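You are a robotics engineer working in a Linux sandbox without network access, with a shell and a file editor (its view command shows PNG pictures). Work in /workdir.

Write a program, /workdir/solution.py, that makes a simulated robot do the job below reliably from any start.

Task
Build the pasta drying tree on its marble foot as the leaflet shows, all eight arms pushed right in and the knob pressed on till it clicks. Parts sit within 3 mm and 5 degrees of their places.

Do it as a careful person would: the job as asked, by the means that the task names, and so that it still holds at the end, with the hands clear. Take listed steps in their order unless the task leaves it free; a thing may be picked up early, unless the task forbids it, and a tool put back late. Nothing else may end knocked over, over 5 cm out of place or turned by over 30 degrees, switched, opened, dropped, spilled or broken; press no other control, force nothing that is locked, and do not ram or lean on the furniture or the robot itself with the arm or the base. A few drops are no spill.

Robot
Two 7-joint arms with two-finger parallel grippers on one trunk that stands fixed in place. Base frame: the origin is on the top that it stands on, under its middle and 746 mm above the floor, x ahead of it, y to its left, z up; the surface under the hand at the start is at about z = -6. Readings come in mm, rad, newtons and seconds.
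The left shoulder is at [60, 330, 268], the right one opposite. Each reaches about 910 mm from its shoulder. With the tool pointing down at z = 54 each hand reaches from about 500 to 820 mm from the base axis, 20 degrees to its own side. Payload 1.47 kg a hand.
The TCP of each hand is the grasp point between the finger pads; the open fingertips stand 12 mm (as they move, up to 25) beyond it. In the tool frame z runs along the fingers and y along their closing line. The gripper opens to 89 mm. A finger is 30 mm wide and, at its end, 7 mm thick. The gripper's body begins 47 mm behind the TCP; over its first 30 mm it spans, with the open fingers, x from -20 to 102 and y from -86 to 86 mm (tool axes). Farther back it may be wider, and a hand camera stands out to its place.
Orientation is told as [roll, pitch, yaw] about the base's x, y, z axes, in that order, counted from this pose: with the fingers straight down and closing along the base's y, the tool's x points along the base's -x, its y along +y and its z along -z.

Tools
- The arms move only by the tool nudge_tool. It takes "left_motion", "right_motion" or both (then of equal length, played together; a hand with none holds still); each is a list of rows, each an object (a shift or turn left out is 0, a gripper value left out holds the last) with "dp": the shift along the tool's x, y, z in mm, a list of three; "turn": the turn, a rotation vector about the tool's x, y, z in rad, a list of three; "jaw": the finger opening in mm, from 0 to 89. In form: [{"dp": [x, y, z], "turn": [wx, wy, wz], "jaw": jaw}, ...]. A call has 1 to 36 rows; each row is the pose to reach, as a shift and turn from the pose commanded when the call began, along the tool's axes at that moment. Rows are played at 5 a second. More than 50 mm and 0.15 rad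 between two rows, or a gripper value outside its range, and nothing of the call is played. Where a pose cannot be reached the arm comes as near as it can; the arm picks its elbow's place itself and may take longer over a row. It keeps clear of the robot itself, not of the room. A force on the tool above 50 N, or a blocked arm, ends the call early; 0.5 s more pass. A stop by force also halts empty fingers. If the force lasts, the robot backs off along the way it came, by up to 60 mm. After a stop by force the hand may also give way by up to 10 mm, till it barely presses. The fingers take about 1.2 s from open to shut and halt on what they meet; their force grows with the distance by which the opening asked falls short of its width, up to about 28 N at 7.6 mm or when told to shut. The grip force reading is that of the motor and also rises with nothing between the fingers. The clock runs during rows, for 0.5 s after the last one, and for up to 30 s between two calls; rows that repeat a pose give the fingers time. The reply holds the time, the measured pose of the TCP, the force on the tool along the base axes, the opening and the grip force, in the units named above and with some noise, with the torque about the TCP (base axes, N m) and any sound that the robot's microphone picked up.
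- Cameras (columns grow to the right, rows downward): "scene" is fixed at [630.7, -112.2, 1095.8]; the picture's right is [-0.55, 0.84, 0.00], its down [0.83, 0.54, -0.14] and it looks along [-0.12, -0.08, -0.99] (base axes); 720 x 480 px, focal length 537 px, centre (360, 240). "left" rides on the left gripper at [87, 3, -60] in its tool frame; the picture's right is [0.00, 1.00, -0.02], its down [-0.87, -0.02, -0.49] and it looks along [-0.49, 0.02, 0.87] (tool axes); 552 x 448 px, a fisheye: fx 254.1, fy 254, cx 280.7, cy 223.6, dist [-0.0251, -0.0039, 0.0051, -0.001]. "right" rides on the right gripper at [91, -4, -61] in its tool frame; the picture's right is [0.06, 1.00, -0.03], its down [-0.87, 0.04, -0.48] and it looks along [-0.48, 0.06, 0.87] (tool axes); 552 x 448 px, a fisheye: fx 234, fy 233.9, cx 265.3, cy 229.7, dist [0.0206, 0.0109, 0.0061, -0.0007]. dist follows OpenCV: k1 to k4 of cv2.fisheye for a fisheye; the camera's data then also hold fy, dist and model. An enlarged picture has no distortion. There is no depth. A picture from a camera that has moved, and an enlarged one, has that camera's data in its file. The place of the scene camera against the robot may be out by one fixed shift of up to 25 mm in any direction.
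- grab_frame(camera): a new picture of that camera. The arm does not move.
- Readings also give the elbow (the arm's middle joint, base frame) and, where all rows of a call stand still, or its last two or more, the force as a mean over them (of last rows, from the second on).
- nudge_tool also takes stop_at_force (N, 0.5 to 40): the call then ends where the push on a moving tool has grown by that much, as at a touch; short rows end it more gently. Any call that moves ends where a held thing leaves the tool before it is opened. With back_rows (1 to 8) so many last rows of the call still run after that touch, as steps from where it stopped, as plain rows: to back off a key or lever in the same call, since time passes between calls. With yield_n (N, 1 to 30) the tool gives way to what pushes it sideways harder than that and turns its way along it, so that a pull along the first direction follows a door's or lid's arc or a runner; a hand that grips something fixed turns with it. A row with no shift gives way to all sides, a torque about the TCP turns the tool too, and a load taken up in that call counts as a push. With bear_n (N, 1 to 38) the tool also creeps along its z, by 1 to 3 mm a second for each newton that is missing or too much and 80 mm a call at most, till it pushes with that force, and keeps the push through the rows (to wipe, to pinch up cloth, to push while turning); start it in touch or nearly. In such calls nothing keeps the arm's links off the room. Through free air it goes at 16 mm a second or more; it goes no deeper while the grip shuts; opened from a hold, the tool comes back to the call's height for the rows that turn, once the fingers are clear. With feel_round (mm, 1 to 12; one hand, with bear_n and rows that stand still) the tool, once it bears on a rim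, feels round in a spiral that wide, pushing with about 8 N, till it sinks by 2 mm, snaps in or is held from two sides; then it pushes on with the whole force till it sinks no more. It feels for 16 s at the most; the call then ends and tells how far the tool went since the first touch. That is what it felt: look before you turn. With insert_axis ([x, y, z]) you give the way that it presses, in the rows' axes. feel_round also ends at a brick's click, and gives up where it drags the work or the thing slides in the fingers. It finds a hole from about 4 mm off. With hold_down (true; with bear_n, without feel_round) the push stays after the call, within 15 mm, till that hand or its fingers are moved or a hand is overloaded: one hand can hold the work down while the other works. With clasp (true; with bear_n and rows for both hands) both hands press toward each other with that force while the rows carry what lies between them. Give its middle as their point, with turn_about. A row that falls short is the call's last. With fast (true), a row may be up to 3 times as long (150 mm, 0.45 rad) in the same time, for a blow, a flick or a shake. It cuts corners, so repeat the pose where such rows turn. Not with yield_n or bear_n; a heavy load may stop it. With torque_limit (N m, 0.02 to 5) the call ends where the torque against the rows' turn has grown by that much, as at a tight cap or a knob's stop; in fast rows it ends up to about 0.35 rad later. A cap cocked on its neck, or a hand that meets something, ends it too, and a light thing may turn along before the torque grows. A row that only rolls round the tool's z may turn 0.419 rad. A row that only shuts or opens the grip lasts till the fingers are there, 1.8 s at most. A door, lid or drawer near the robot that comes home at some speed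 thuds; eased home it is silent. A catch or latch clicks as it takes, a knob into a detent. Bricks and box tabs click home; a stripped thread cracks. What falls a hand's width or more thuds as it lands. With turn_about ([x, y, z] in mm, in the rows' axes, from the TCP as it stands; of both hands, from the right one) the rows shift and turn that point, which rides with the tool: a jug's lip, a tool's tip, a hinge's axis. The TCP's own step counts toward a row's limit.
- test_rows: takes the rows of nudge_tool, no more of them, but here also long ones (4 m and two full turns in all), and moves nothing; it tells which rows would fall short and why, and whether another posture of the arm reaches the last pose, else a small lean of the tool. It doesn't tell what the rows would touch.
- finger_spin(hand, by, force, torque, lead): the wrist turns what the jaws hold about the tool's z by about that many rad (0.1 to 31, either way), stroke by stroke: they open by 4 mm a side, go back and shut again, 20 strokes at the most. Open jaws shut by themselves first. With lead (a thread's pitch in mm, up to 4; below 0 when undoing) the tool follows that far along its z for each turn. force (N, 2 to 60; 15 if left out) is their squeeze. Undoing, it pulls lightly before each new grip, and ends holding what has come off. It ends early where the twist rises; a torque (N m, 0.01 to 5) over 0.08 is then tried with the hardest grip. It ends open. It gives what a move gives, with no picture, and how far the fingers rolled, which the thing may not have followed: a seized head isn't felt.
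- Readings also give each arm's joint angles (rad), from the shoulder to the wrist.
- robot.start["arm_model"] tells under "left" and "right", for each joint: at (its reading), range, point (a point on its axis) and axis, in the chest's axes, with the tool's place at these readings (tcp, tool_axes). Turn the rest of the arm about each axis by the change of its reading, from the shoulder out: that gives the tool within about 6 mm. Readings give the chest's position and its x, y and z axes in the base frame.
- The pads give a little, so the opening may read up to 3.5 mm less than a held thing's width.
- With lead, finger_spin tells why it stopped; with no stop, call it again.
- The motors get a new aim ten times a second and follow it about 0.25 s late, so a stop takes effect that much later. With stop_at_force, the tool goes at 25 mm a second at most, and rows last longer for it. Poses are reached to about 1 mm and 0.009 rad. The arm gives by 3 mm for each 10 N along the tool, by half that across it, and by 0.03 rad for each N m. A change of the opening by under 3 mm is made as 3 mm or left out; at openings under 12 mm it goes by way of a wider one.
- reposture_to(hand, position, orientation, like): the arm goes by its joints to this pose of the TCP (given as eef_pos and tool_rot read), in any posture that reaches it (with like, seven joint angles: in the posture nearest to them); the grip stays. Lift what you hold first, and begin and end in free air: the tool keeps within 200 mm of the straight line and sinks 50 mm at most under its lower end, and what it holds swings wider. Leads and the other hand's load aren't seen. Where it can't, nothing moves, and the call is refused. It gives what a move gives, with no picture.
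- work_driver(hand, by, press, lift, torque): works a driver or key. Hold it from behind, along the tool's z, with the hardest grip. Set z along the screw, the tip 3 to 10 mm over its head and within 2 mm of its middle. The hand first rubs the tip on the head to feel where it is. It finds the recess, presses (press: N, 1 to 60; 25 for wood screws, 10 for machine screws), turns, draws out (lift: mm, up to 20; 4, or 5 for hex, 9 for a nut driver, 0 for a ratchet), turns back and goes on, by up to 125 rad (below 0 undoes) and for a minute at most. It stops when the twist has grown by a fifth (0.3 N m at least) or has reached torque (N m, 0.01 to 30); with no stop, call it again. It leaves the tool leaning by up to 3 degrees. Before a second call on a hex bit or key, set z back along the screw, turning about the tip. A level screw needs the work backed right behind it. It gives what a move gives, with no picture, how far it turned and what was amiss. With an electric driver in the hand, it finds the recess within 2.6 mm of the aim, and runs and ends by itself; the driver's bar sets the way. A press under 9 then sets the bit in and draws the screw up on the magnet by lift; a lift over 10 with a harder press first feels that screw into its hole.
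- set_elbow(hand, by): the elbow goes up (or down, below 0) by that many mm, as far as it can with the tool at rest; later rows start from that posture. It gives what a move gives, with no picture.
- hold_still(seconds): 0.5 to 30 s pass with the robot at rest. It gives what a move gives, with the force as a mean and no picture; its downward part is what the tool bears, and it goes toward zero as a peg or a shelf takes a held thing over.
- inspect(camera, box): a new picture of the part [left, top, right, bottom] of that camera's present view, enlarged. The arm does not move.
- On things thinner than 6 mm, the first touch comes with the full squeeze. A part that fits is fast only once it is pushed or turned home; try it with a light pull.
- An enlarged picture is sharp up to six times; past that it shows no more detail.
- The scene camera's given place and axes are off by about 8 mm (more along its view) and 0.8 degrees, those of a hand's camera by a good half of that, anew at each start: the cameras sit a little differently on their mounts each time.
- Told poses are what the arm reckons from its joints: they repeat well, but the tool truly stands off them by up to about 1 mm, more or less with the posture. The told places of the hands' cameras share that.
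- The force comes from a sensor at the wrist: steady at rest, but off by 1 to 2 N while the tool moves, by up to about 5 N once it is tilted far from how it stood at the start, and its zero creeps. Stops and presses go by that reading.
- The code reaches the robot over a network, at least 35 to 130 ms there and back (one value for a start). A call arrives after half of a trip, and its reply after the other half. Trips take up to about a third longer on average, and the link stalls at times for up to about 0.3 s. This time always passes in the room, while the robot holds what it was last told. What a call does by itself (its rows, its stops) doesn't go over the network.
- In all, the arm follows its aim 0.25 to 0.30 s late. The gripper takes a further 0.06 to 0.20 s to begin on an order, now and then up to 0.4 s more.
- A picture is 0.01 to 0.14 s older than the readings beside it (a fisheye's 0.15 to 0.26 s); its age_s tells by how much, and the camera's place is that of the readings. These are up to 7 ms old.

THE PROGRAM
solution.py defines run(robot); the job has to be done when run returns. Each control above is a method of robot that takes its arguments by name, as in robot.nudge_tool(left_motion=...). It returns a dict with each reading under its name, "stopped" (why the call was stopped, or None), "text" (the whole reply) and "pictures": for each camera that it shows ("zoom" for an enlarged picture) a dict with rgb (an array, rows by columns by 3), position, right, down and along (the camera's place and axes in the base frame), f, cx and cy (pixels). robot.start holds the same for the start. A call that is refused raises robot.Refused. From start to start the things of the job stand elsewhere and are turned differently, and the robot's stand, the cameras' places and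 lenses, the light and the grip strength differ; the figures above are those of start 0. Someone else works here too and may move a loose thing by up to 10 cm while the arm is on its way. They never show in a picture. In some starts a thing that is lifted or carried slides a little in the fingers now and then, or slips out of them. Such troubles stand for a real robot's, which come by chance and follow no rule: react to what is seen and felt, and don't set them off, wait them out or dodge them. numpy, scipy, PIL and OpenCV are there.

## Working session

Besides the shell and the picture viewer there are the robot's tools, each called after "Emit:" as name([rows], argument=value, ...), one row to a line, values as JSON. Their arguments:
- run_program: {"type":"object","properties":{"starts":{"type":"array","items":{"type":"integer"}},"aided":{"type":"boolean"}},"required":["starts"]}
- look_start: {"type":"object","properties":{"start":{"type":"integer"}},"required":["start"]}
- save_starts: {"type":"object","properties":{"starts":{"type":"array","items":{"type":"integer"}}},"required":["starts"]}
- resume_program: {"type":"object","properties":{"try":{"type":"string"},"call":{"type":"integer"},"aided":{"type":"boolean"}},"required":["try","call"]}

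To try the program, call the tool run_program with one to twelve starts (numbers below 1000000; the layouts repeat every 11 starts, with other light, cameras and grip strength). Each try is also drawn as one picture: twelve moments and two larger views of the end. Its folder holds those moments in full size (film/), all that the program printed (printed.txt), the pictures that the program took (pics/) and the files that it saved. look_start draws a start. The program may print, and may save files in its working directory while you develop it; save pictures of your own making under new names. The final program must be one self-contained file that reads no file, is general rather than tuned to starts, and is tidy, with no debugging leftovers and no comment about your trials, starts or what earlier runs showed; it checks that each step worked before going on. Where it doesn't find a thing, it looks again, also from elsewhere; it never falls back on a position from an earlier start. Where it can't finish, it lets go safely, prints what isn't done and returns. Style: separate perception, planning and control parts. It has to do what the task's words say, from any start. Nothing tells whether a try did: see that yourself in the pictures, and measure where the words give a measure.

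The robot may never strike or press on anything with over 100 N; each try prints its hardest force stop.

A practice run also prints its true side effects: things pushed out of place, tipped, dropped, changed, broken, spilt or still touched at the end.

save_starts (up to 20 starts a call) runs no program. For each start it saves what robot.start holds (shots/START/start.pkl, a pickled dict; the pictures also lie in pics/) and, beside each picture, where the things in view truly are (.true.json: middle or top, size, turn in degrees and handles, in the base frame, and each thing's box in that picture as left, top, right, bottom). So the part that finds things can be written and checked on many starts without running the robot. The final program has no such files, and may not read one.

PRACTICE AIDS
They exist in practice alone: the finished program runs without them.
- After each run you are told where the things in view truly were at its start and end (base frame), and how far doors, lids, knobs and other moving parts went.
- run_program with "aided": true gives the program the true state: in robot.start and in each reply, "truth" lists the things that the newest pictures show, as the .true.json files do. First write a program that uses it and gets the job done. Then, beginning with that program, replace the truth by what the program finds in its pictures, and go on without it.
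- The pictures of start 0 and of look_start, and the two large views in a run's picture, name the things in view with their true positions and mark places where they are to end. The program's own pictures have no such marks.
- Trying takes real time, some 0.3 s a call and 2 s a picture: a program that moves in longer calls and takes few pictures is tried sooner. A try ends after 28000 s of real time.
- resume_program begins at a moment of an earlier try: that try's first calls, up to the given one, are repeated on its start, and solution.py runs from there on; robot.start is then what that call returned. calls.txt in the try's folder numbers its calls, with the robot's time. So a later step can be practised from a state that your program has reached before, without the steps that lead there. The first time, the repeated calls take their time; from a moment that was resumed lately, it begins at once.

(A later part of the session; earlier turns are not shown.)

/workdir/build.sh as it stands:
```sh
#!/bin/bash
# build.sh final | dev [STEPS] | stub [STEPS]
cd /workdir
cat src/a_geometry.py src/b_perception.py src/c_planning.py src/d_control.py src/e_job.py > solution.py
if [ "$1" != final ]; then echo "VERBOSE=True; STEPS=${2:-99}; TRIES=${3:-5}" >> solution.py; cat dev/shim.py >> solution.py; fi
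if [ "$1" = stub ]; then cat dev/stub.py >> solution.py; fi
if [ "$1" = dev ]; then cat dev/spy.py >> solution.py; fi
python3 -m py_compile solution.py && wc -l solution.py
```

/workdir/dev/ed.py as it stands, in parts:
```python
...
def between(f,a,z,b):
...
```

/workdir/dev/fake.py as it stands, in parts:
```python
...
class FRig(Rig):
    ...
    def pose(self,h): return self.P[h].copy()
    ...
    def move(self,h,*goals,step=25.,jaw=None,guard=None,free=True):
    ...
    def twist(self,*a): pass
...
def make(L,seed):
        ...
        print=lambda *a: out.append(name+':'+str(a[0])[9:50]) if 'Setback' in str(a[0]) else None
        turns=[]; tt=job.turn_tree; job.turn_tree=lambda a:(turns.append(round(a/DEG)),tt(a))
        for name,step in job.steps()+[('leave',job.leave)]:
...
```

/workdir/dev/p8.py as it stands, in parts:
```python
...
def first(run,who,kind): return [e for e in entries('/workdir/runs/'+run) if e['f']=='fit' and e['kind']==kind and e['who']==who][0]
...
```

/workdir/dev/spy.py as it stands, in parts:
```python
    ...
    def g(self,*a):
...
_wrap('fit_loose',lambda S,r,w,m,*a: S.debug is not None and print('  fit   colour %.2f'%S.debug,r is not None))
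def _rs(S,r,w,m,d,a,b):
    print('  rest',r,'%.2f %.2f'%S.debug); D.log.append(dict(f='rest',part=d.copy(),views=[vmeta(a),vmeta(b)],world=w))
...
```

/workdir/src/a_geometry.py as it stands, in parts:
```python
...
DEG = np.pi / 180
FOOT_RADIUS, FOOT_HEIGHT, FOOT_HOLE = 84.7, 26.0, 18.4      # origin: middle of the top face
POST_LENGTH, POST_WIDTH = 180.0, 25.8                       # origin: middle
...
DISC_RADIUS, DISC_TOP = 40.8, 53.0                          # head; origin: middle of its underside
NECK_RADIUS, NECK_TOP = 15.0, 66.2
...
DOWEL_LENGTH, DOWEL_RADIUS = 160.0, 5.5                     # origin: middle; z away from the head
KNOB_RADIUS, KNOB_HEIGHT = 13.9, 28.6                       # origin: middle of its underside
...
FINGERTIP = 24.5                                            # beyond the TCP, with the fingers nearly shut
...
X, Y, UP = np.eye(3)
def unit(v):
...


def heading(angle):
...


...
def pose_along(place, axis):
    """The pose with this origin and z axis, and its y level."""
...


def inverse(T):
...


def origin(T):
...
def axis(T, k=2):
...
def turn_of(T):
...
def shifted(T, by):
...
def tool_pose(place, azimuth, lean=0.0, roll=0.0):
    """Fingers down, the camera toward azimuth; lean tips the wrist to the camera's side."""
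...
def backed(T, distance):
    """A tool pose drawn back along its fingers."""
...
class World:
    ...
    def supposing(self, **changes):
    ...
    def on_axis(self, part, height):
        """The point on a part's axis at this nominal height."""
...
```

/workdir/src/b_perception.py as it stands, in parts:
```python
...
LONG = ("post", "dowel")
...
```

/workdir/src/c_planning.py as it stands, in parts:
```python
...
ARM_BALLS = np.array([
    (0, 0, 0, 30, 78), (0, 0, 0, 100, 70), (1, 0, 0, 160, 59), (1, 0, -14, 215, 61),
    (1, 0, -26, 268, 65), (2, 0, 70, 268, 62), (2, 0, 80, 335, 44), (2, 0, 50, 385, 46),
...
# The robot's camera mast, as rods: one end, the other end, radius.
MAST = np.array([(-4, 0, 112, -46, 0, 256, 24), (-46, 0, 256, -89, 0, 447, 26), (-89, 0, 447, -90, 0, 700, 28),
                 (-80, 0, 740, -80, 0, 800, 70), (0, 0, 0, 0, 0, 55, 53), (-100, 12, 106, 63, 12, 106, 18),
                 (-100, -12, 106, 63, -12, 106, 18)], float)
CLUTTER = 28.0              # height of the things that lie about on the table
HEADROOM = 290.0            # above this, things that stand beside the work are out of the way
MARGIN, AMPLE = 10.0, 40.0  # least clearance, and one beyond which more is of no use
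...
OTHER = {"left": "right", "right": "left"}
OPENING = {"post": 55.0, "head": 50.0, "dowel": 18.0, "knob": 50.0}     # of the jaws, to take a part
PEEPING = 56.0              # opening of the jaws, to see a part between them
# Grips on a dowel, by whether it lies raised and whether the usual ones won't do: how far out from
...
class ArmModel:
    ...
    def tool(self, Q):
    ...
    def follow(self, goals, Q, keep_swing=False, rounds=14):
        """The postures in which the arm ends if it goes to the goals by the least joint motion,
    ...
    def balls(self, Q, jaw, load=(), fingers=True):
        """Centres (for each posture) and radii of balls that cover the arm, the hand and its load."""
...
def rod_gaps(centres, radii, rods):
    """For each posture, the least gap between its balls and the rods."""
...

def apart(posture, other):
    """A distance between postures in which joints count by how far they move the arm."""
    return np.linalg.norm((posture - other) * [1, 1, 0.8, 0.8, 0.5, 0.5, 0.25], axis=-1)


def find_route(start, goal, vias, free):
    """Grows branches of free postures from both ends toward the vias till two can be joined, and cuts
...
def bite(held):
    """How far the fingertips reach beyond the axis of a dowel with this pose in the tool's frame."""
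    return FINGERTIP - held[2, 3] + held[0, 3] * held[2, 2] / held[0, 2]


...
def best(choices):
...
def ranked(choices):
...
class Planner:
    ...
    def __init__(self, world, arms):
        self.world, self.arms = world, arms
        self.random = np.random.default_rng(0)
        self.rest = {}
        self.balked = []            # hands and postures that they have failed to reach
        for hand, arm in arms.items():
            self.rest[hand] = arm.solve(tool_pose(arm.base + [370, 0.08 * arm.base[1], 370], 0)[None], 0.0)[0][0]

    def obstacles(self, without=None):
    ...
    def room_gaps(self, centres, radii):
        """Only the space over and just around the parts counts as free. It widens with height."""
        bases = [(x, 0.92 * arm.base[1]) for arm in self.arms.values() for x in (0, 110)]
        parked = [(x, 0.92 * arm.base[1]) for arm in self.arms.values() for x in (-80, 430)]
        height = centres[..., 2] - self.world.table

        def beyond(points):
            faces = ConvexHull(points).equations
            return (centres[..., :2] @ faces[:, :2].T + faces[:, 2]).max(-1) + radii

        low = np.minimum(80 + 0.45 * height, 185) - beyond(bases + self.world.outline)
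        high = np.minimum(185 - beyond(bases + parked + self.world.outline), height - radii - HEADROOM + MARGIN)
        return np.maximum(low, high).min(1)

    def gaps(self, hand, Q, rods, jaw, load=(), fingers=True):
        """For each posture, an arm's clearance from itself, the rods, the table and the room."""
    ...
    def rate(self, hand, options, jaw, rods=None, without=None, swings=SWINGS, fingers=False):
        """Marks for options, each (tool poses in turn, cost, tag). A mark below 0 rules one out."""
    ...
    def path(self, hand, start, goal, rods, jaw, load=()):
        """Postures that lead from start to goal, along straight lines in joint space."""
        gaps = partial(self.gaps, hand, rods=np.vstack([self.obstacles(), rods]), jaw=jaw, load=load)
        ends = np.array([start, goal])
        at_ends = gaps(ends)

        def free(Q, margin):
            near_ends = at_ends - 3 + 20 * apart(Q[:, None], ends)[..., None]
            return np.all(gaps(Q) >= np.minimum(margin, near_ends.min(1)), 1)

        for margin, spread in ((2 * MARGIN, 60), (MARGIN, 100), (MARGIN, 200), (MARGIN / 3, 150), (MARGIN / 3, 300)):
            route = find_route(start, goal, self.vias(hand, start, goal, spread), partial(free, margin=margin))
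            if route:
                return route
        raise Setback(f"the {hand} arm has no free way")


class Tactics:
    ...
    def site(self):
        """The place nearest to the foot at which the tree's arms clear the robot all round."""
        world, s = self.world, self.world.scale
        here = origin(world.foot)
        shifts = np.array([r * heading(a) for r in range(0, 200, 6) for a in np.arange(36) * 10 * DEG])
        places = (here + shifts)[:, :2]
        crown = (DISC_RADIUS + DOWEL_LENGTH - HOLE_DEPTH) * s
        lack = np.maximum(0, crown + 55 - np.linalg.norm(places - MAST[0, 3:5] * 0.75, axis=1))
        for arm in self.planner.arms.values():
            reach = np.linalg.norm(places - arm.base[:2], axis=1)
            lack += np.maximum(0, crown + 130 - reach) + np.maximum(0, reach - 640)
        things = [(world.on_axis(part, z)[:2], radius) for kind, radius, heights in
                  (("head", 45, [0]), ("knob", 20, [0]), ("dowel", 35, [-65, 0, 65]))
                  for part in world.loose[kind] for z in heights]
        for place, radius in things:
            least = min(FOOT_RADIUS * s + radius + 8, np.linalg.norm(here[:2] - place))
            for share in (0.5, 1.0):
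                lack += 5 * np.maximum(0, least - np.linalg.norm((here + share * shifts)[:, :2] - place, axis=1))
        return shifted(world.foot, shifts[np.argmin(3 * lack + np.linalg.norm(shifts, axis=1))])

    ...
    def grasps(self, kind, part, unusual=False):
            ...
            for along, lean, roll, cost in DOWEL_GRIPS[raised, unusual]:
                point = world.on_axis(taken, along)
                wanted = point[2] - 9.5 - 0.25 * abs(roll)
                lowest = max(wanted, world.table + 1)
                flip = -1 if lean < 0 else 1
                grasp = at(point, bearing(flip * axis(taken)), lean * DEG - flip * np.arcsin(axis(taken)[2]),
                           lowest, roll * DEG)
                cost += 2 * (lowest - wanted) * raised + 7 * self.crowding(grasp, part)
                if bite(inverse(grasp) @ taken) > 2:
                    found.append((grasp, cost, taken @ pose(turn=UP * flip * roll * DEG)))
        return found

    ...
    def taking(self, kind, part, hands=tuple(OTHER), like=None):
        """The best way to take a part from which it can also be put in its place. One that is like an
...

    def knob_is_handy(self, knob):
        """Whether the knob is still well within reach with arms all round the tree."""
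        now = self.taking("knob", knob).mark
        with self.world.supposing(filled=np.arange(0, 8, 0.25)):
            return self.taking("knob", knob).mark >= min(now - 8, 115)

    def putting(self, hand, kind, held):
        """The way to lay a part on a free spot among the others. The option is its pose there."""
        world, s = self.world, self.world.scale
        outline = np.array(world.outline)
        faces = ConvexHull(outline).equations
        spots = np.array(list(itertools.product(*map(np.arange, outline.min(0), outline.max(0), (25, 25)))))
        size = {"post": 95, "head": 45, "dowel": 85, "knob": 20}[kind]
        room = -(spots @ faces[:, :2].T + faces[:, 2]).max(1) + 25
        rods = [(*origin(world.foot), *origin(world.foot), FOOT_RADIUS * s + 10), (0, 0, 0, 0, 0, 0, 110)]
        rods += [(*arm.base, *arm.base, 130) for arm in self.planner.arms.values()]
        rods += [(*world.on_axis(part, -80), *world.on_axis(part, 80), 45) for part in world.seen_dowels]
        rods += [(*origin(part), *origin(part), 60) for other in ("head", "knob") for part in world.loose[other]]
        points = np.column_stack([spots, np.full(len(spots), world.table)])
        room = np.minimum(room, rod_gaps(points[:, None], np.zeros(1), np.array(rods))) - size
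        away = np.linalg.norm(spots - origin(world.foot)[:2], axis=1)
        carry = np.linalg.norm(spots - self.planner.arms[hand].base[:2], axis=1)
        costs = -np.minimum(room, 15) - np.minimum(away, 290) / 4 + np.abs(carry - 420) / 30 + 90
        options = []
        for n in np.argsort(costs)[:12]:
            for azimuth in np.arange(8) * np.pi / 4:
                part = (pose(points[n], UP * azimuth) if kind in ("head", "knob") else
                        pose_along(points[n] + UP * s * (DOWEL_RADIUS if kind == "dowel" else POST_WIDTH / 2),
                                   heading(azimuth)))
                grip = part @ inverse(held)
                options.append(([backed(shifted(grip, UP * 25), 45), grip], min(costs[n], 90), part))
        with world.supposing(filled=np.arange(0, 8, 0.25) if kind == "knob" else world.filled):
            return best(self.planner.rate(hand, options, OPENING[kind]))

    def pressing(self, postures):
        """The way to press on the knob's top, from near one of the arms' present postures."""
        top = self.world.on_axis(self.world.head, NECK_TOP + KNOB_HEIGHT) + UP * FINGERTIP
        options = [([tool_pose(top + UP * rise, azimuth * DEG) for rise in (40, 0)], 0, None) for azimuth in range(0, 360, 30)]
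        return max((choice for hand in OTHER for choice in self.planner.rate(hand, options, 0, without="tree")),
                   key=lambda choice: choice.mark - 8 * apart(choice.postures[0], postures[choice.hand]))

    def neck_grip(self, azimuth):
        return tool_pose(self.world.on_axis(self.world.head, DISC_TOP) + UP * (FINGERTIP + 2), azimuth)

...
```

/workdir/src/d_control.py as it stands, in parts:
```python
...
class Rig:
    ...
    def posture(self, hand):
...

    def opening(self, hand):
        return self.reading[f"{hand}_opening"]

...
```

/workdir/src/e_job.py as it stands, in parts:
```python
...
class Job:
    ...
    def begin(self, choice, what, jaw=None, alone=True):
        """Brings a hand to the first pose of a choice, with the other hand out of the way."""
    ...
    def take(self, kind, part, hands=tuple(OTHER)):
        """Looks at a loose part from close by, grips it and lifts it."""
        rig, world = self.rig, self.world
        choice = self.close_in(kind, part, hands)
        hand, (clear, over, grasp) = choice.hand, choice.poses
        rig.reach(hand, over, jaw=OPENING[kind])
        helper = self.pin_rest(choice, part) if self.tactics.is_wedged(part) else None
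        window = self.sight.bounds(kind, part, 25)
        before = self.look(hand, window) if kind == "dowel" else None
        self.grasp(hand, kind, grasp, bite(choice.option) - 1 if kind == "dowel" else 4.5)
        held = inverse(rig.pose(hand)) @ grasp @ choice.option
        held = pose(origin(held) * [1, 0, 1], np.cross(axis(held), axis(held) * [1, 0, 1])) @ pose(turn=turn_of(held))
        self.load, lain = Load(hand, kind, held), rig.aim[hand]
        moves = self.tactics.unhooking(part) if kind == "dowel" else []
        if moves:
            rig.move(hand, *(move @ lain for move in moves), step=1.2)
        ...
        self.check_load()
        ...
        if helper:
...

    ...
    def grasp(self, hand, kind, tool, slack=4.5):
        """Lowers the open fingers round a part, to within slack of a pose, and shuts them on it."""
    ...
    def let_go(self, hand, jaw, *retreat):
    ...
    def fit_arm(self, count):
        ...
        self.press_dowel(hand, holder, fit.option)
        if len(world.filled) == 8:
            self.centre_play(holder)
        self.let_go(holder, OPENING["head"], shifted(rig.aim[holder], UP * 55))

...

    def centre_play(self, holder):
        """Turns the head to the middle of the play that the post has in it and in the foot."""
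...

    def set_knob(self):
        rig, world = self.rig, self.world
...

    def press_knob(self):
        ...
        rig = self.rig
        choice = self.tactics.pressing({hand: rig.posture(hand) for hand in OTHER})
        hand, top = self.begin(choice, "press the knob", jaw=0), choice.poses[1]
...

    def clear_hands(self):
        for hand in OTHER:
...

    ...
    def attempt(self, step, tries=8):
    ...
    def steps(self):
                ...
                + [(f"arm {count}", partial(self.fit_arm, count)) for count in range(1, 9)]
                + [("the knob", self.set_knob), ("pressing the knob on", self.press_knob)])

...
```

View /workdir/pics/s.png

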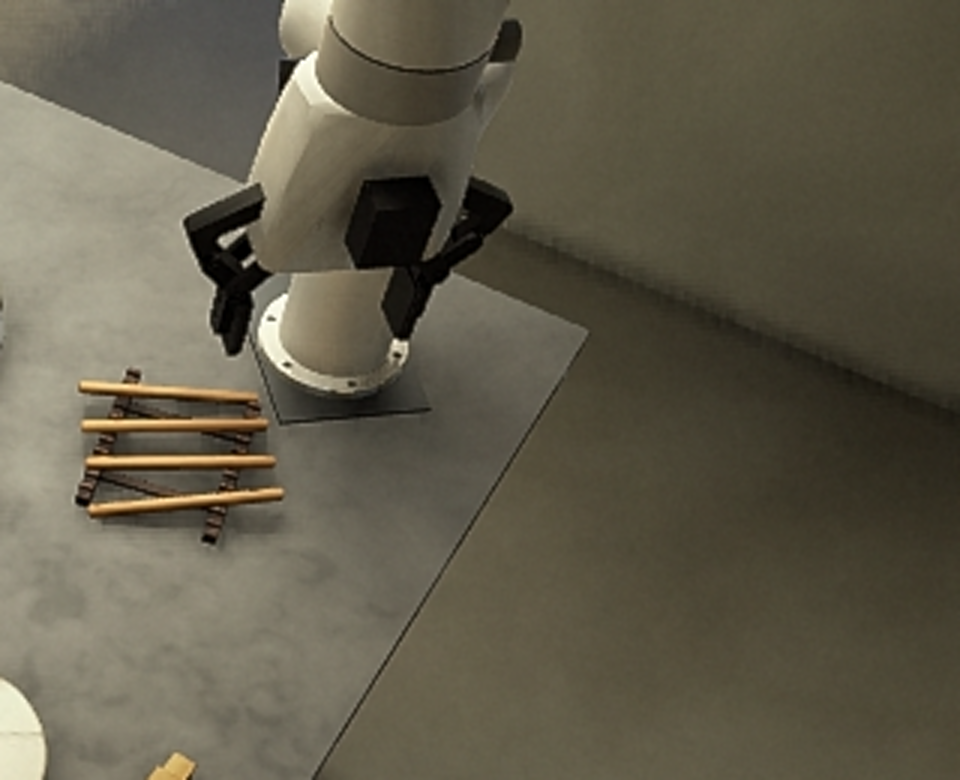

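```bash
cd /workdir && cat > /tmp/e4.py <<'EOF'
import sys; sys.path.insert(0,'dev'); from ed import *
between('c','MAST = np.array','CLUTTER =','''MAST = np.array([(-4, 0, 112, -46, 0, 256, 12), (-46, 0, 256, -89, 0, 447, 16), (-89, 0, 447, -90, 0, 700, 24),
                 (-80, 0, 740, -80, 0, 800, 70), (0, 0, 0, 0, 0, 55, 44), (-100, 12, 106, 63, 12, 106, 5),
                 (-100, -12, 106, 63, -12, 106, 5)], float)
''')
sub('c','(0, 0, 0, 30, 78), (0, 0, 0, 100, 70), (1, 0, 0, 160, 59)','(0, 0, 0, 30, 80), (0, 0, 0, 100, 72), (1, 0, 0, 160, 61)')
sub('c','''    return FINGERTIP - held[2, 3] + held[0, 3] * held[2, 2] / held[0, 2]''','''    slope = held[2, 2] / held[0, 2]
    return FINGERTIP - held[2, 3] + held[0, 3] * slope + 8 * abs(slope)''')
sub('c','if bite(inverse(grasp) @ taken) > 2:','if bite(inverse(grasp) @ taken) > LEAST_BITE + 1:')
sub('c','''PEEPING = ''','''LEAST_BITE = 3.0            # of the fingertips beyond a dowel's axis
PEEPING = ''')
sub('e','bite(choice.option) - 1 if','bite(choice.option) - LEAST_BITE if')
EOF
python3 /tmp/e4.py; cat > /tmp/d2.py <<'EOF'
import sys; A=sys.argv[1:]; exec(open('dev/fake.py').read().split("if __name__=='__main__'")[0])
job=make(int(A[0]),int(A[1])); pl=job.planner; w=job.world
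P=pl.path
def path(h,a,b,rods,jaw,load=()):
    try: return P(h,a,b,rods,jaw,load)
    except Setback:
        Q=np.array([a,b]); T=pl.arms[h].tool(Q); print(h,'jaw',jaw,len(load),Q,origin(T),axis(T),axis(T,0),pl.gaps(h,Q,np.vstack([pl.obstacles(),rods]),jaw,load),origin(w.foot),w.filled,sep='\n'); raise
pl.path=path
for name,step in job.steps():
    if not name.startswith('finding') and not job.attempt(step): break
EOF
python3 /tmp/d2.py 3 0
```

```text
    twist [-0.] [0. 0. 0.]
    twist [-0. -0.] [0. 0. 0.]
right
jaw
50.0
0
[[ 1.22 -0.25 -0.    2.1   0.    1.29 -1.19]
 [ 1.48  0.73  0.6   1.42 -0.59  1.44  2.72]]
[[198.82  49.69 299.23]
 [-73.28 219.64 115.85]]
[[ 0.    0.   -1.  ]
 [ 0.3  -0.17 -0.94]]
[[-0.74  0.67  0.  ]
 [ 0.81 -0.47  0.34]]
[[ 283.73   26.45 2814.84  116.25]
 [ 337.81   29.08 1053.54   50.13]]
[198.83  49.69  17.92]
{0, 1, 2, 3, 4, 5, 6, 7}
Setback: the right arm has no free way.
    knob [ 0. -2.] True
    knob [ 0. -6.] True
    knob [  0. -10.] True
    knob [  0. -14.] True
    knob [  0. -18.] True
    knob [  0. -22.] True
    knob [  0. -26.] True
    knob [  0.  -29.9] True
    knob [  0.  -33.9] True
    knob [  0.  -37.9] True
    knob [  0.  -41.9] True
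    knob [  0.  -45.9] True
```

```bash
cd /workdir && cat > /tmp/e5.py <<'EOF'
import sys; sys.path.insert(0,'dev'); from ed import *
sub('c','''        self.balked = [] ''','''        self.way_back = {hand: np.zeros((0, 7)) for hand in arms}
        self.balked = [] ''')
sub('c','''            route = find_route(start, goal, self.vias(hand, start, goal, spread), partial(free, margin=margin))
            if route:
''','''            vias = self.vias(hand, start, goal, spread)
            if margin <= MARGIN:
                vias = np.vstack([self.way_back[hand], vias])
            route = find_route(start, goal, vias, partial(free, margin=margin))
            if route:
                self.way_back[hand] = np.array([start, *route])[::-1]
''')
EOF
python3 /tmp/e5.py; cat > fake.sh <<'EOF'
#!/bin/bash
export OMP_NUM_THREADS=1 OPENBLAS_NUM_THREADS=1; cd /workdir
(timeout 560 python3 dev/fake.py "$1" 0 1 2 3 4 > /tmp/f1.txt 2>&1 & timeout 560 python3 dev/fake.py "$1" 5 6 7 8 9 10 > /tmp/f2.txt 2>&1; wait)
cat /tmp/f1.txt /tmp/f2.txt | wc -l; cat /tmp/f1.txt /tmp/f2.txt | grep -v "worst ([0-9][0-9],.*\[\]$" | cut -c1-330
EOF
chmod +x fake.sh; ./fake.sh "[0,1,2,3]"
```

```text
44
L 3 seed 0 s1.04 hops 111 legs 4 worst (3, 'begin') turns [15, 45, -15, 90, 90] t 22 ['the knob:the right arm has no free way.x1']
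L 3 seed 1 s0.96 hops 126 legs 4 worst (13, 'feed') turns [15, 45, -15, -75] t 35 ['the knob:the right arm has no free way.x1']
L 2 seed 2 s1.04 hops 17 legs 3 worst (35, 'draw_back') turns [] t 1 ['laying the knob ready:no hand can put the knob down.x8', 'GAVE UPx1']
L 3 seed 2 s0.93 hops 128 legs 4 worst (8, 'feed') turns [-15, -75, -45, -15, -75] t 39 ['the knob:the right arm has no free way.x1']
L 7 seed 1 s1.03 hops 91 legs 4 worst (5, 'take') turns [-45, -45] t 8 []
L 7 seed 2 s0.97 hops 88 legs 5 worst (5, 'take') turns [-45, -45] t 9 []
```

```bash
cd /workdir && ./fake.sh "[100,101,102,103]"
```

```text
44
L 4 seed 100 s1.06 hops 123 legs 4 worst (13, 'park') turns [-15, -75, 15, -75, 15, -75, -15] t 45 ['arm 8:the left arm has no free way.x4']
L 3 seed 101 s0.93 hops 126 legs 4 worst (11, 'park') turns [45, -75, -90] t 45 ['the knob:the right arm has no free way.x3']
L 3 seed 102 s0.98 hops 131 legs 4 worst (4, 'begin') turns [-45, -15, 30, 30, 60, 90] t 41 ['the knob:the right arm has no free way.x1']
L 4 seed 102 s0.99 hops 125 legs 4 worst (3, 'begin') turns [30, 15, 45, 60, 105] t 23 []
L 8 seed 100 s0.94 hops 114 legs 5 worst (3, 'park') turns [75, 75, -30, 150] t 42 ['arm 4:the left arm has no free way.x1']
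L 10 seed 100 s1.02 hops 20 legs 5 worst (18, 'draw_back') turns [] t 2 ['laying the knob ready:no hand can put the knob down.x8', 'GAVE UPx1']
L 5 seed 102 s1.04 hops 90 legs 4 worst (8, 'begin') turns [-90, 30, 15] t 8 []
L 8 seed 103 s0.99 hops 107 legs 4 worst (20, 'press_dowel') turns [60, 90, 60, -75, -75] t 28 ['arm 8:the right arm has no free way.x1']
L 9 seed 103 s1.01 hops 109 legs 4 worst (6, 'park') turns [15, -45, -45, 135] t 16 []
```

```bash
cd /workdir && cat > /tmp/d2.py <<'EOF'
import sys; A=sys.argv[1:]; exec(open('dev/fake.py').read().split("if __name__=='__main__'")[0])
job=make(int(A[0]),int(A[1])); pl=job.planner; w=job.world
P=pl.path
def path(h,a,b,rods,jaw,load=()):
    try: return P(h,a,b,rods,jaw,load)
    except Setback:
        R=np.vstack([pl.obstacles(),rods]); arm=pl.arms[h]; no=len(pl.obstacles())
        Q=np.array([a,b]); T=arm.tool(Q); print(h,'jaw',jaw,len(load),Q,origin(T).ravel(),origin(w.foot))
        for e in (1,):
          for d in (UP,-axis(T[e]),unit(origin(T[1-e])-origin(T[e]))):
            q=Q[e][None]; o=[]
            for k in range(0,260,35):
                q,ok=arm.follow(shifted(T[e],d*k)[None],q); g=pl.gaps(h,q,R,jaw,load)[0]; c,r=arm.balls(q,jaw,load)
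                b_=min(range(5,len(r)),key=lambda i:rod_gaps(c[:,i:i+1],r[i:i+1],R)[0]); j=min(range(len(R)),key=lambda i:rod_gaps(c[:,5:],r[5:],R[i:i+1])[0])
                o.append('%d:c%d b%d r%d'%(g.min(),g.argmin(),b_,j-no))
            print('  ',o)
        sys.exit()
pl.path=path
for name,step in job.steps():
    if not name.startswith('finding') and not job.attempt(step): break
EOF
python3 /tmp/d2.py 3 0 | grep -v twist; python3 /tmp/d2.py 4 100;  python3 /tmp/d2.py 8 100
```

```text
right jaw 50.0 0 [[ 1.22 -0.25 -0.    2.1   0.    1.29 -1.19]
 [ 1.48  0.73  0.6   1.42 -0.59  1.44  2.72]] [198.82  49.69 299.23 -73.28 219.64 115.85] [198.83  49.69  17.92]
   ['29:c1 b27 r5', '23:c1 b27 r5', '22:c1 b27 r6', '17:c1 b27 r6', '16:c1 b16 r-15', '12:c1 b16 r-15', '5:c1 b15 r-15', '-22:c1 b15 r-15']
   ['29:c1 b27 r5', '25:c1 b15 r-15', '17:c1 b15 r-15', '9:c1 b15 r-15', '0:c1 b15 r-15', '-24:c1 b15 r-15', '-36:c1 b15 r-15', '-46:c1 b15 r-15']
   ['29:c1 b27 r5', '20:c1 b27 r-3', '16:c1 b17 r-15', '-3:c1 b32 r5', '-18:c1 b32 r5', '-15:c1 b32 r5', '-6:c1 b40 r-3', '1:c1 b40 r-3']
left jaw 0 0 [[-0.07 -0.35  0.    1.99 -0.    1.51 -0.07]
 [-1.31 -0.51  0.6   2.78  0.16  1.   -0.76]] [430.13 356.48 370.   227.3  515.69 114.26] [204.44  47.39  25.98]
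   ['40:c1 b5 r-1', '39:c1 b5 r-1', '39:c1 b5 r-1', '39:c1 b5 r-1', '40:c1 b5 r-1', '40:c1 b5 r-1', '41:c1 b5 r-1', '42:c1 b5 r-1']
   ['40:c1 b5 r-1', '40:c1 b5 r-1', '39:c1 b5 r-1', '40:c1 b5 r-1', '40:c1 b5 r-1', '41:c1 b5 r-1', '41:c1 b5 r-1', '42:c1 b5 r-1']
   ['40:c1 b5 r-1', '37:c1 b5 r-1', '35:c1 b5 r-1', '34:c1 b5 r-1', '33:c1 b5 r-1', '32:c1 b5 r-1', '19:c3 b5 r-1', '33:c1 b5 r-1']
left jaw 0 0 [[ 2.64 -1.11 -0.66  2.59 -0.48  1.55 -1.44]
 [-0.07 -0.35  0.    1.99 -0.    1.51 -0.07]] [ 18.66  94.37 253.22 430.1  356.29 370.  ] [186.21 -21.91  14.95]
   ['82:c3 b5 r-3', '82:c3 b5 r-3', '82:c3 b5 r-3', '82:c3 b5 r-3', '82:c3 b5 r-3', '82:c3 b5 r-3', '82:c3 b5 r-3', '101:c3 b5 r-3']
   ['82:c3 b5 r-3', '82:c3 b5 r-3', '82:c3 b5 r-3', '82:c3 b5 r-3', '82:c3 b5 r-3', '82:c3 b5 r-3', '82:c3 b5 r-3', '101:c3 b5 r-3']
   ['82:c3 b5 r-3', '105:c3 b5 r-3', '97:c3 b5 r-3', '88:c3 b5 r-3', '78:c3 b5 r-3', '66:c3 b37 r27', '51:c3 b37 r27', '35:c3 b37 r27']
```

```bash
cd /workdir && cat > /tmp/e6.py <<'EOF'
import sys; sys.path.insert(0,'dev'); from ed import *
sub('c','np.maximum(0, crown + 130 - reach)','np.maximum(0, crown + 137 * s - reach)')
sub('c','.max(1) + 25\n','.max(1) + 15\n')
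between('c','        costs = -np.minimum(room, 15)','            for azimuth in np.arange(8)','''        costs = 3 * np.maximum(0, 5 - room) + np.maximum(0, 290 - away) / 4 + np.abs(carry - 420) / 30
        options = []
        for n in np.argsort(costs)[:60]:
''')
sub('c','min(costs[n], 90), part))','min(costs[n] - costs.min(), 70), part))')
sub('e','tries=8','tries=12')
EOF
python3 /tmp/e6.py; sed -i 's/^        turns=\[\];/        pd=job.put_down; job.put_down=lambda:(pd(),out.append("put %s"%origin(job.world.loose["knob"][0])[:2].round()))\n&/' dev/fake.py; ./fake.sh "[0,2,100,104]"
```

```text
44
L 0 seed 0 s0.96 hops 92 legs 4 worst (19, 'press_dowel') turns [-30, -15, -75, -60] t 7 ['put [467. 233.]x1']
L 1 seed 0 s0.96 hops 110 legs 5 worst (19, 'press_dowel') turns [-45, 150, -30, 60, 90, 90] t 16 ['put [ 564. -364.]x1']
L 2 seed 0 s0.93 hops 106 legs 5 worst (15, 'let_go') turns [45, 90, 45, 90, 90] t 14 ['put [155.   0.]x1']
L 3 seed 0 s1.04 hops 120 legs 4 worst (12, 'begin') turns [45, -30, -45, -15, -75] t 25 ['the knob:the right arm has no free way.x1']
L 1 seed 2 s0.99 hops 104 legs 5 worst (22, 'press_dowel') turns [-45, 150, 15, -30, -90, -90] t 16 ['put [ 589. -364.]x1']
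L 2 seed 2 s1.04 hops 17 legs 3 worst (35, 'draw_back') turns [] t 4 ['laying the knob ready:no hand can put the knob down.x12', 'GAVE UPx1']
L 3 seed 2 s0.93 hops 128 legs 7 worst (9, 'feed') turns [45, 45, -45, -15, -75] t 42 ['the knob:the right arm has no free way.x1']
L 0 seed 100 s1.01 hops 100 legs 5 worst (20, 'press_dowel') turns [-15, -15, 60, -30, 75] t 8 ['put [457. 193.]x1']
L 1 seed 100 s1.04 hops 115 legs 5 worst (22, 'locate') turns [-15, 30, 120, 15, -30, -90, -90] t 20 ['put [ 501. -376.]x1']
L 2 seed 100 s1.02 hops 102 legs 4 worst (26, 'press_dowel') turns [-45, -45, -90] t 15 ['put [353. 161.]x1']
L 3 seed 100 s1.06 hops 123 legs 5 worst (15, 'begin') turns [-45, -60, 15, -90] t 16 ['put [412. 255.]x1']
L 0 seed 104 s0.94 hops 103 legs 4 worst (23, 'press_dowel') turns [30, 45, -30, 75] t 7 ['put [472. 245.]x1']
L 1 seed 104 s1.04 hops 105 legs 5 worst (29, 'locate') turns [45, -120, -105, -75, -45] t 12 ['put [ 651. -363.]x1']
L 2 seed 104 s0.96 hops 116 legs 4 worst (7, 'take') turns [-75, 150, 45, 90, 90] t 18 ['put [323. 186.]x1']
L 4 seed 104 s0.96 hops 103 legs 5 worst (14, 'press_dowel') turns [-45, -60] t 8 ['put [346. 305.]x1']
L 6 seed 0 s1.01 hops 18 legs 2 worst (24, 'draw_back') turns [] t 3 ['laying the knob ready:no hand can put the knob down.x12', 'GAVE UPx1']
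L 8 seed 0 s1.00 hops 105 legs 5 worst (24, 'begin') turns [75, 90, -30, -90, 165] t 17 ['put [400. 223.]x1']
L 9 seed 0 s1.05 hops 105 legs 5 worst (16, 'press_dowel') turns [-45, -75, 30, 90] t 8 ['put [ 477. -271.]x1']
L 10 seed 0 s0.96 hops 108 legs 4 worst (10, 'let_go') turns [-45, -45, -90, -90] t 22 ['put [131. -75.]x1']
L 6 seed 2 s1.06 hops 97 legs 5 worst (21, 'press_dowel') turns [-30, -30] t 8 ['put [164. -69.]x1']
L 7 seed 2 s0.97 hops 88 legs 5 worst (5, 'take') turns [-45, -45] t 9 []
L 8 seed 2 s0.98 hops 105 legs 3 worst (21, 'locate') turns [75, 90, -30, -90, 165] t 20 ['put [402. 201.]x1']
L 9 seed 2 s1.01 hops 104 legs 3 worst (22, 'press_dowel') turns [-30, 75, 45, 90] t 8 ['put [ 479. -270.]x1']
L 10 seed 2 s0.97 hops 108 legs 4 worst (10, 'press_dowel') turns [-45, -45, -90, -90] t 23 ['put [356.  99.]x1']
L 8 seed 100 s0.94 hops 114 legs 5 worst (3, 'park') turns [75, 75, -30, 150] t 44 ['arm 4:the left arm has no free way.x1']
L 9 seed 100 s1.02 hops 90 legs 3 worst (19, 'press_dowel') turns [-30, -90, 60, 90] t 10 ['put [ 486. -292.]x1']
L 10 seed 100 s1.02 hops 107 legs 5 worst (19, 'press_dowel') turns [-60, -15, -60, 150] t 11 ['put [351. 148.]x1']
L 6 seed 104 s0.98 hops 103 legs 4 worst (21, 'locate') turns [30, 15, 15, 30] t 7 ['put [158. -57.]x1']
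L 8 seed 104 s1.05 hops 18 legs 2 worst (23, 'begin') turns [] t 4 ['laying the knob ready:no hand can put the knob down.x12', 'GAVE UPx1']
L 9 seed 104 s1.01 hops 107 legs 4 worst (18, 'press_dowel') turns [15, -45, -45, -90] t 12 ['put [ 528. -263.]x1']
L 10 seed 104 s1.00 hops 101 legs 4 worst (10, 'press_dowel') turns [15, -60, 15, -60] t 13 ['put [361. 100.]x1']
```

```bash
cd /workdir && cat > /tmp/e7.py <<'EOF'
import sys; sys.path.insert(0,'dev'); from ed import *
between('c','    def knob_is_handy(self','    def neck_grip(self','''    def knob_is_handy(self, knob):
        """Whether the knob is still within reach with arms all round the tree."""
        with self.world.supposing(filled=np.arange(0, 8, 0.25)):
            return self.taking("knob", knob).mark > 100

    def free_spots(self, kind):
        """Places among the things on the table where a part could lie, the roomiest and clearest of the tree first."""
        world = self.world
        outline, foot = np.array(world.outline), origin(world.foot)
        spots = np.array(list(itertools.product(*map(np.arange, outline.min(0), outline.max(0), (30, 30)), [world.table])))
        rods = [(*foot, *foot, FOOT_RADIUS * world.scale + 10), (0, 0, 0, 0, 0, 0, 130)]
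        rods += [(*arm.base, *arm.base, 150) for arm in self.planner.arms.values()]
        rods += [(*world.on_axis(part, -70), *world.on_axis(part, 70), 45) for part in world.seen_dowels]
        rods += [(*origin(part), *origin(part), 60) for other in ("head", "knob") for part in world.loose[other]]
        room = np.minimum(15 - beyond_hull(outline, spots), rod_gaps(spots[:, None], 0, np.array(rods)))
        lack = np.maximum(0, {"post": 100, "head": 50, "dowel": 90, "knob": 25}[kind] - room)
        return spots[np.argsort(12 * lack + np.abs(np.linalg.norm(spots - foot, axis=1) - 310))]

    def putting(self, hand, kind, held):
        """The way to lay a part on a free spot from which it is easily taken. The option is its pose there."""
        height = {"post": POST_WIDTH / 2, "dowel": DOWEL_RADIUS}.get(kind, 0) * self.world.scale
        choices = []
        for spot in self.free_spots(kind)[:150]:
            parts = [pose_along(spot + UP * height, heading(azimuth)) if kind in LONG else pose(spot, UP * azimuth)
                     for azimuth in np.arange(12) * np.pi / 6]
            options = [([backed(shifted(part @ inverse(held), UP * 25), 45), part @ inverse(held)], 0, part)
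                       for part in parts]
            choice = best(self.planner.rate(hand, options, OPENING[kind]))
            if choice.mark > 115 and (kind != "knob" or self.knob_is_handy(choice.option)):
                return choice
            choices += ranked([choice])
        return best(choices[:3])

    def from_above(self, height, jaw, postures):
        """The way to bring fingertips down the head's axis to this height, best from near an arm's present posture."""
        place = self.world.on_axis(self.world.head, height) + UP * FINGERTIP
        options = [([tool_pose(place + UP * rise, azimuth * DEG) for rise in (65, 0)], 0, None)
                   for azimuth in range(0, 360, 30)]
        return max((choice for hand in OTHER for choice in self.planner.rate(hand, options, jaw, without="tree")),
                   key=lambda choice: choice.mark - 8 * apart(choice.postures[0], postures[choice.hand]))

''')
between('c','''        def beyond(points):''','''        return np.maximum(low, high)''','''        low = np.minimum(80 + 0.45 * height, 185) - beyond_hull(bases + self.world.outline, centres)
        high = np.minimum(185 - beyond_hull(bases + parked + self.world.outline, centres), height - HEADROOM + MARGIN)
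''')
sub('c','''        height = centres[..., 2] - self.world.table

''','''        height = centres[..., 2] - self.world.table
''')
sub('c','return np.maximum(low, high).min(1)','return (np.maximum(low, high) - radii).min(1)')
sub('c','''def apart(posture''','''def beyond_hull(corners, points):
    """How far points are outside the convex hull of some corners, seen from above."""
    faces = ConvexHull(corners).equations
    return (points[..., :2] @ faces[:, :2].T + faces[:, 2]).max(-1)


def apart(posture''')
sub('e','''        if len(world.filled) == 8:
            self.centre_play(holder)
''','')
between('e','    def centre_play(self','    def set_knob','')
sub('e','''self.tactics.pressing({hand: rig.posture(hand) for hand in OTHER})''','''self.tactics.from_above(NECK_TOP + KNOB_HEIGHT, 0, rig.postures())''')
sub('d','''    def opening(self''','''    def postures(self):
        return {hand: self.posture(hand) for hand in OTHER}

    def opening(self''')
sub('e','''    def clear_hands(self''','''    def square_head(self):
        """Turns the head to the middle of the play that the post has in it and in the foot."""
        rig = self.rig
        choice = self.tactics.from_above(DISC_TOP + 2, OPENING["head"], rig.postures())
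        hand = self.begin(choice, "turn the head", jaw=OPENING["head"])
        self.grasp(hand, "head", choice.poses[1])
        start, stops = rig.aim[hand], []
        for sense in (1, -1):
            rig.twist(hand, sense * 22 * DEG, 0.12)
            stops.append(turn_of(inverse(start) @ rig.pose(hand))[2])
        print('    twist', np.degrees(stops))
        rig.move(hand, start @ pose(turn=UP * np.mean(stops)), step=2, free=False)
        self.let_go(hand, OPENING["head"], shifted(rig.aim[hand], UP * 65))

    def clear_hands(self''')
sub('e','''("pressing the knob on", self.press_knob)])''','''("pressing the knob on", self.press_knob),
                   ("squaring the head", self.square_head)])''')
EOF
python3 /tmp/e7.py; ./fake.sh "[0,2,100,104]" | sed 's/hops.*turns//'
```

```text
44
L 1 seed 0 s0.96  [-45, 150, -30, 60, 90, 90] t 16 ['put [ 599. -329.]x1']
L 3 seed 0 s1.04  [45, -30, -45, -15, -75] t 25 ['the knob:the right arm has no free way.x1']
L 1 seed 2 s0.99  [-45, 150, 15, -30, -90, -90] t 15 ['put [ 599. -329.]x1']
L 2 seed 2 s1.04  [45, 45, 90, 90] t 12 ['put [160.   4.]x1']
L 3 seed 2 s0.93  [45, 45, -45, -15, -75] t 40 ['the knob:the right arm has no free way.x1']
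L 1 seed 100 s1.04  [-15, 30, 120, 15, -30, -90, -90] t 20 ['put [ 501. -371.]x1']
L 2 seed 100 s1.02  [-45, -45, -90] t 15 ['put [348. 146.]x1']
L 3 seed 100 s1.06  [-45, -60, 15, -90] t 15 ['put [407. 265.]x1']
L 1 seed 104 s1.04  [45, -120, -105, -75, -45] t 12 ['put [ 611. -353.]x1']
L 2 seed 104 s0.96  [-75, 150, 45, 90, 90] t 16 []
L 4 seed 104 s0.96  [-45, -60] t 8 ['put [351. 295.]x1']
L 9 seed 0 s1.05  [-45, -75, 30, 90] t 7 ['put [ 522. -236.]x1']
L 7 seed 2 s0.97  [-45, -45] t 9 []
L 9 seed 2 s1.01  [-30, 75, 45, 90] t 8 ['put [ 524. -265.]x1']
L 8 seed 100 s0.94  [75, 75, -30, 150] t 45 ['arm 4:the left arm has no free way.x1']
L 9 seed 104 s1.01  [15, -45, -45, -90] t 12 ['put [ 553. -258.]x1']
```

```bash
cd /workdir && sed -i "s/def _rs(S,r,w,m,d,a,b):/def _rs(S,r,w,m,d,a,b):\n    f=lambda v:[(t['centre'],t['yaw'],t['tilt']) for t in v.picture['truth'] or [] if 'rest' in t['name'] and np.linalg.norm(t['centre']-origin(d))<120]\n    if f(a)!=f(b) or D.job.tactics.unhooking(d): print('lift',origin(d),len(D.job.tactics.unhooking(d)),f(a),f(b))/" dev/spy.py && ./build.sh dev 99 8
```

```text
2125 solution.py
```

Emit:
run_program(starts=[1,12,10,21,7,18,2,3,4,5,6,9], aided=true)

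```text
start 1: the program ran to its end; ended at 405 s after 255 calls; force stops 0; side effects: none; picture: runs/030_start1/film.png
truly, at the start (base frame, mm): marble foot middle [394.0, -92.0, 4.0], turned -12.0 degrees; square post middle [498.0, 45.0, 4.0], turned 29.0 degrees; round head middle [555.0, -356.0, 28.0], turned 164.0 degrees; dowel arm middle [758.0, -275.0, 5.0], turned -145.0 degrees; dowel arm middle [736.0, -242.0, 8.0], turned -145.0 degrees; dowel arm middle [713.0, -209.0, 8.0], turned -145.0 degrees; dowel arm middle [690.0, -176.0, 5.0], turned -145.0 degrees; dowel arm middle [237.0, 22.0, 8.0], turned -127.0 degrees; dowel arm middle [198.0, 47.0, 8.0], turned -120.0 degrees; dowel arm middle [163.0, 67.0, 8.0], turned -120.0 degrees; dowel arm middle [127.0, 87.0, 8.0], turned -120.0 degrees; green knob middle [289.0, -32.0, 5.0], turned 138.0 degrees; dowel rest middle [180.0, 57.0, 0.0], turned 150.0 degrees; leaflet middle [449.0, -616.0, 123.0], turned 140.0 degrees
truly, at the end (base frame, mm): marble foot middle [394.0, -92.0, 4.0], turned -12.0 degrees; square post middle [394.0, -92.0, 84.0], turned -102.0 degrees; round head middle [393.0, -92.0, 188.0], turned -102.0 degrees; dowel arm middle [758.0, -275.0, 5.0], turned -145.0 degrees; dowel arm middle [736.0, -242.0, 8.0], turned -145.0 degrees; dowel arm middle [713.0, -209.0, 8.0], turned -145.0 degrees; dowel arm middle [690.0, -176.0, 5.0], turned -145.0 degrees; dowel arm middle [238.0, 21.0, 8.0], turned -128.0 degrees; dowel arm middle [199.0, 47.0, 8.0], turned -120.0 degrees; dowel arm middle [164.0, 67.0, 8.0], turned -120.0 degrees; dowel arm middle [128.0, 87.0, 8.0], turned -120.0 degrees; green knob middle [630.0, -55.0, 5.0], turned -64.0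 degrees; dowel rest middle [181.0, 57.0, 0.0], turned 150.0 degrees
.6 -0.8] M [-0.17, -0.27, 0.1] o 55.7  
   . 250 locate nud r 397.4 [265.4  56.  106.6] F [-1.9  0.8 -0.8] M [-0.13, -0.24, 0.08] o 55.7  
  fit locate dowel n [249, 251] mark 0.85 at [238.   20.9   7.5] moved [0.3 0.  0.3] [ 0.  -0.2 -4.2] err [ 0.  -0.1 -0.5] yaw 0.3 tilt 89.6/0
  fit   colour 0.61 True
   . 252 take nud r 399.9 [253.8  40.   50.4] F [-1.9  1.1 -0.8] M [-0.17, -0.25, 0.1] o 17.7  
Setback: the left arm has no free way.
GAVE UP
                                                                                                                                                                                                                                                                                                                                                                                                                                                                                                                                                                                                                                                                                                                                                                                                                                                                                                                                                                                                                                                                                                                                                                                                                                                                                                                                                                                                                                                                                                                                                                                                                                                                                                                                                                                                                                                                                                                                                         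                                                                                                                       
## end call 252 t 399.9 real 573 cpu 61 filled 0

start 12: the program ran to its end; ended at 418 s after 271 calls; force stops 0; side effects: none; picture: runs/030_start12/film.png
truly, at the start (base frame, mm): marble foot middle [394.0, -92.0, 4.0], turned -12.0 degrees; square post middle [498.0, 45.0, 4.0], turned 29.0 degrees; round head middle [555.0, -356.0, 28.0], turned 164.0 degrees; dowel arm middle [758.0, -275.0, 5.0], turned -145.0 degrees; dowel arm middle [736.0, -242.0, 8.0], turned -145.0 degrees; dowel arm middle [713.0, -209.0, 8.0], turned -145.0 degrees; dowel arm middle [690.0, -176.0, 5.0], turned -145.0 degrees; dowel arm middle [237.0, 22.0, 8.0], turned -127.0 degrees; dowel arm middle [198.0, 47.0, 8.0], turned -120.0 degrees; dowel arm middle [163.0, 67.0, 8.0], turned -120.0 degrees; dowel arm middle [127.0, 87.0, 8.0], turned -120.0 degrees; green knob middle [289.0, -32.0, 5.0], turned 138.0 degrees; leaflet middle [449.0, -616.0, 123.0], turned 140.0 degrees; dowel rest middle [180.0, 57.0, 0.0], turned 150.0 degrees; dowel rest middle [720.0, -227.0, 0.0], turned 102.0 degrees
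truly, at the end (base frame, mm): marble foot middle [394.0, -92.0, 4.0], turned -12.0 degrees; square post middle [394.0, -92.0, 84.0], turned -102.0 degrees; round head middle [394.0, -92.0, 188.0], turned -102.0 degrees; dowel arm middle [758.0, -275.0, 5.0], turned -145.0 degrees; dowel arm middle [736.0, -242.0, 8.0], turned -145.0 degrees; dowel arm middle [713.0, -209.0, 8.0], turned -145.0 degrees; dowel arm middle [690.0, -176.0, 5.0], turned -145.0 degrees; dowel arm middle [238.0, 21.0, 8.0], turned -127.0 degrees; dowel arm middle [199.0, 47.0, 8.0], turned -120.0 degrees; dowel arm middle [163.0, 67.0, 8.0], turned -120.0 degrees; dowel arm middle [128.0, 87.0, 8.0], turned -120.0 degrees; green knob middle [601.0, -328.0, 5.0], turned 14.0 degrees; dowel rest middle [181.0, 57.0, 0.0], turned 150.0 degrees
115.03, 584.33], 'orientation': [-0.67, -0.5, 0.15], 'like': [1.18, -0.42, 0.16, 1.76, -0.31, 1.07, -1.77]} [1.349, -0.428, 0.138, 1.778, -0.387, 1.11, -1.936]
   . 264 park nud l 417.8 [ 157.7 -118.5  577.9] F [-0.5 -0.5 -0.1] M [0.02, -0.05, 0.05] o 0.0  ['left hand out of reach, approached as far as the arm can: row 1 (row 1: the arm would meet the other arm; short by 15.0 mm and 0.087 rad)']
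Setback: the left hand was held up (None).
GAVE UP
                                                                                                                                                                                                                                                                                                                                                                                                                                                                                                                                                                                                                                                                                                                                                                                                                                                                                                                                                                                                                                                                                                                                                                                                                                                                                                                                                                                                                                                                                                                                                                                                                                                                                                                                                                                                                                                                                                                                                                                                                                                                                
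## end call 264 t 417.8 real 576 cpu 58 filled 0

start 10: the program ran to its end; ended at 997 s after 646 calls; force stops 0; side effects: none; picture: runs/030_start10/film.png
truly, at the start (base frame, mm): marble foot middle [349.0, -126.0, 7.0], turned 162.0 degrees; square post middle [446.0, -14.0, 7.0], turned -92.0 degrees; round head middle [333.0, -391.0, 32.0], turned 139.0 degrees; dowel arm middle [601.0, -298.0, 11.0], turned -155.0 degrees; dowel arm middle [578.0, -265.0, 11.0], turned -155.0 degrees; dowel arm middle [561.0, -228.0, 11.0], turned -155.0 degrees; dowel arm middle [546.0, -183.0, 11.0], turned -163.0 degrees; dowel arm middle [229.0, 46.0, 11.0], turned -163.0 degrees; dowel arm middle [217.0, 85.0, 11.0], turned -163.0 degrees; dowel arm middle [214.0, 126.0, 11.0], turned -163.0 degrees; dowel arm middle [194.0, 162.0, 11.0], turned -163.0 degrees; green knob middle [114.0, -166.0, 8.0], turned -125.0 degrees; leaflet middle [327.0, -605.0, 127.0], turned 142.0 degrees; dowel rest middle [569.0, -246.0, 3.0], turned 115.0 degrees; dowel rest middle [211.0, 104.0, 3.0], turned 107.0 degrees
truly, at the end (base frame, mm): marble foot middle [350.0, -140.0, 7.0], turned -123.0 degrees; square post middle [350.0, -140.0, 87.0], turned -35.0 degrees; round head middle [350.0, -140.0, 191.0], turned -127.0 degrees; dowel arm middle [258.0, -153.0, 198.0], turned -173.0 degrees; dowel arm middle [338.0, -48.0, 197.0], turned -83.0 degrees; dowel arm middle [443.0, -129.0, 197.0], turned -174.0 degrees; dowel arm middle [546.0, -183.0, 11.0], turned -163.0 degrees; dowel arm middle [425.0, -195.0, 197.0], turned 144.0 degrees; dowel arm middle [276.0, -83.0, 196.0], turned -39.0 degrees; dowel arm middle [407.0, -66.0, 197.0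], turned -128.0 degrees; dowel arm middle [293.0, -214.0, 196.0], turned 51.0 degrees; green knob middle [114.0, -166.0, 8.0], turned -125.0 degrees; dowel rest middle [569.0, -246.0, 3.0], turned 115.0 degrees
ck: no hand can take the dowel.
   . 642 draw_back nud r 990.8 [ 616.  -188.4  283.7] F [-1.   0.2 -0.4] M [0.03, -0.13, 0.01] o 17.6  
Setback: no hand can take the dowel.
   . 643 draw_back nud r 994.5 [ 616.1 -188.7  300.4] F [-0.8  0.3 -0.6] M [0.02, -0.09, 0.03] o 17.6  ['right hand out of reach, approached as far as the arm can: row 3 (row 3: the arm is stretched; short by 8.0 mm and 0.0 rad)']
Setback: no hand can take the dowel.
GAVE UP
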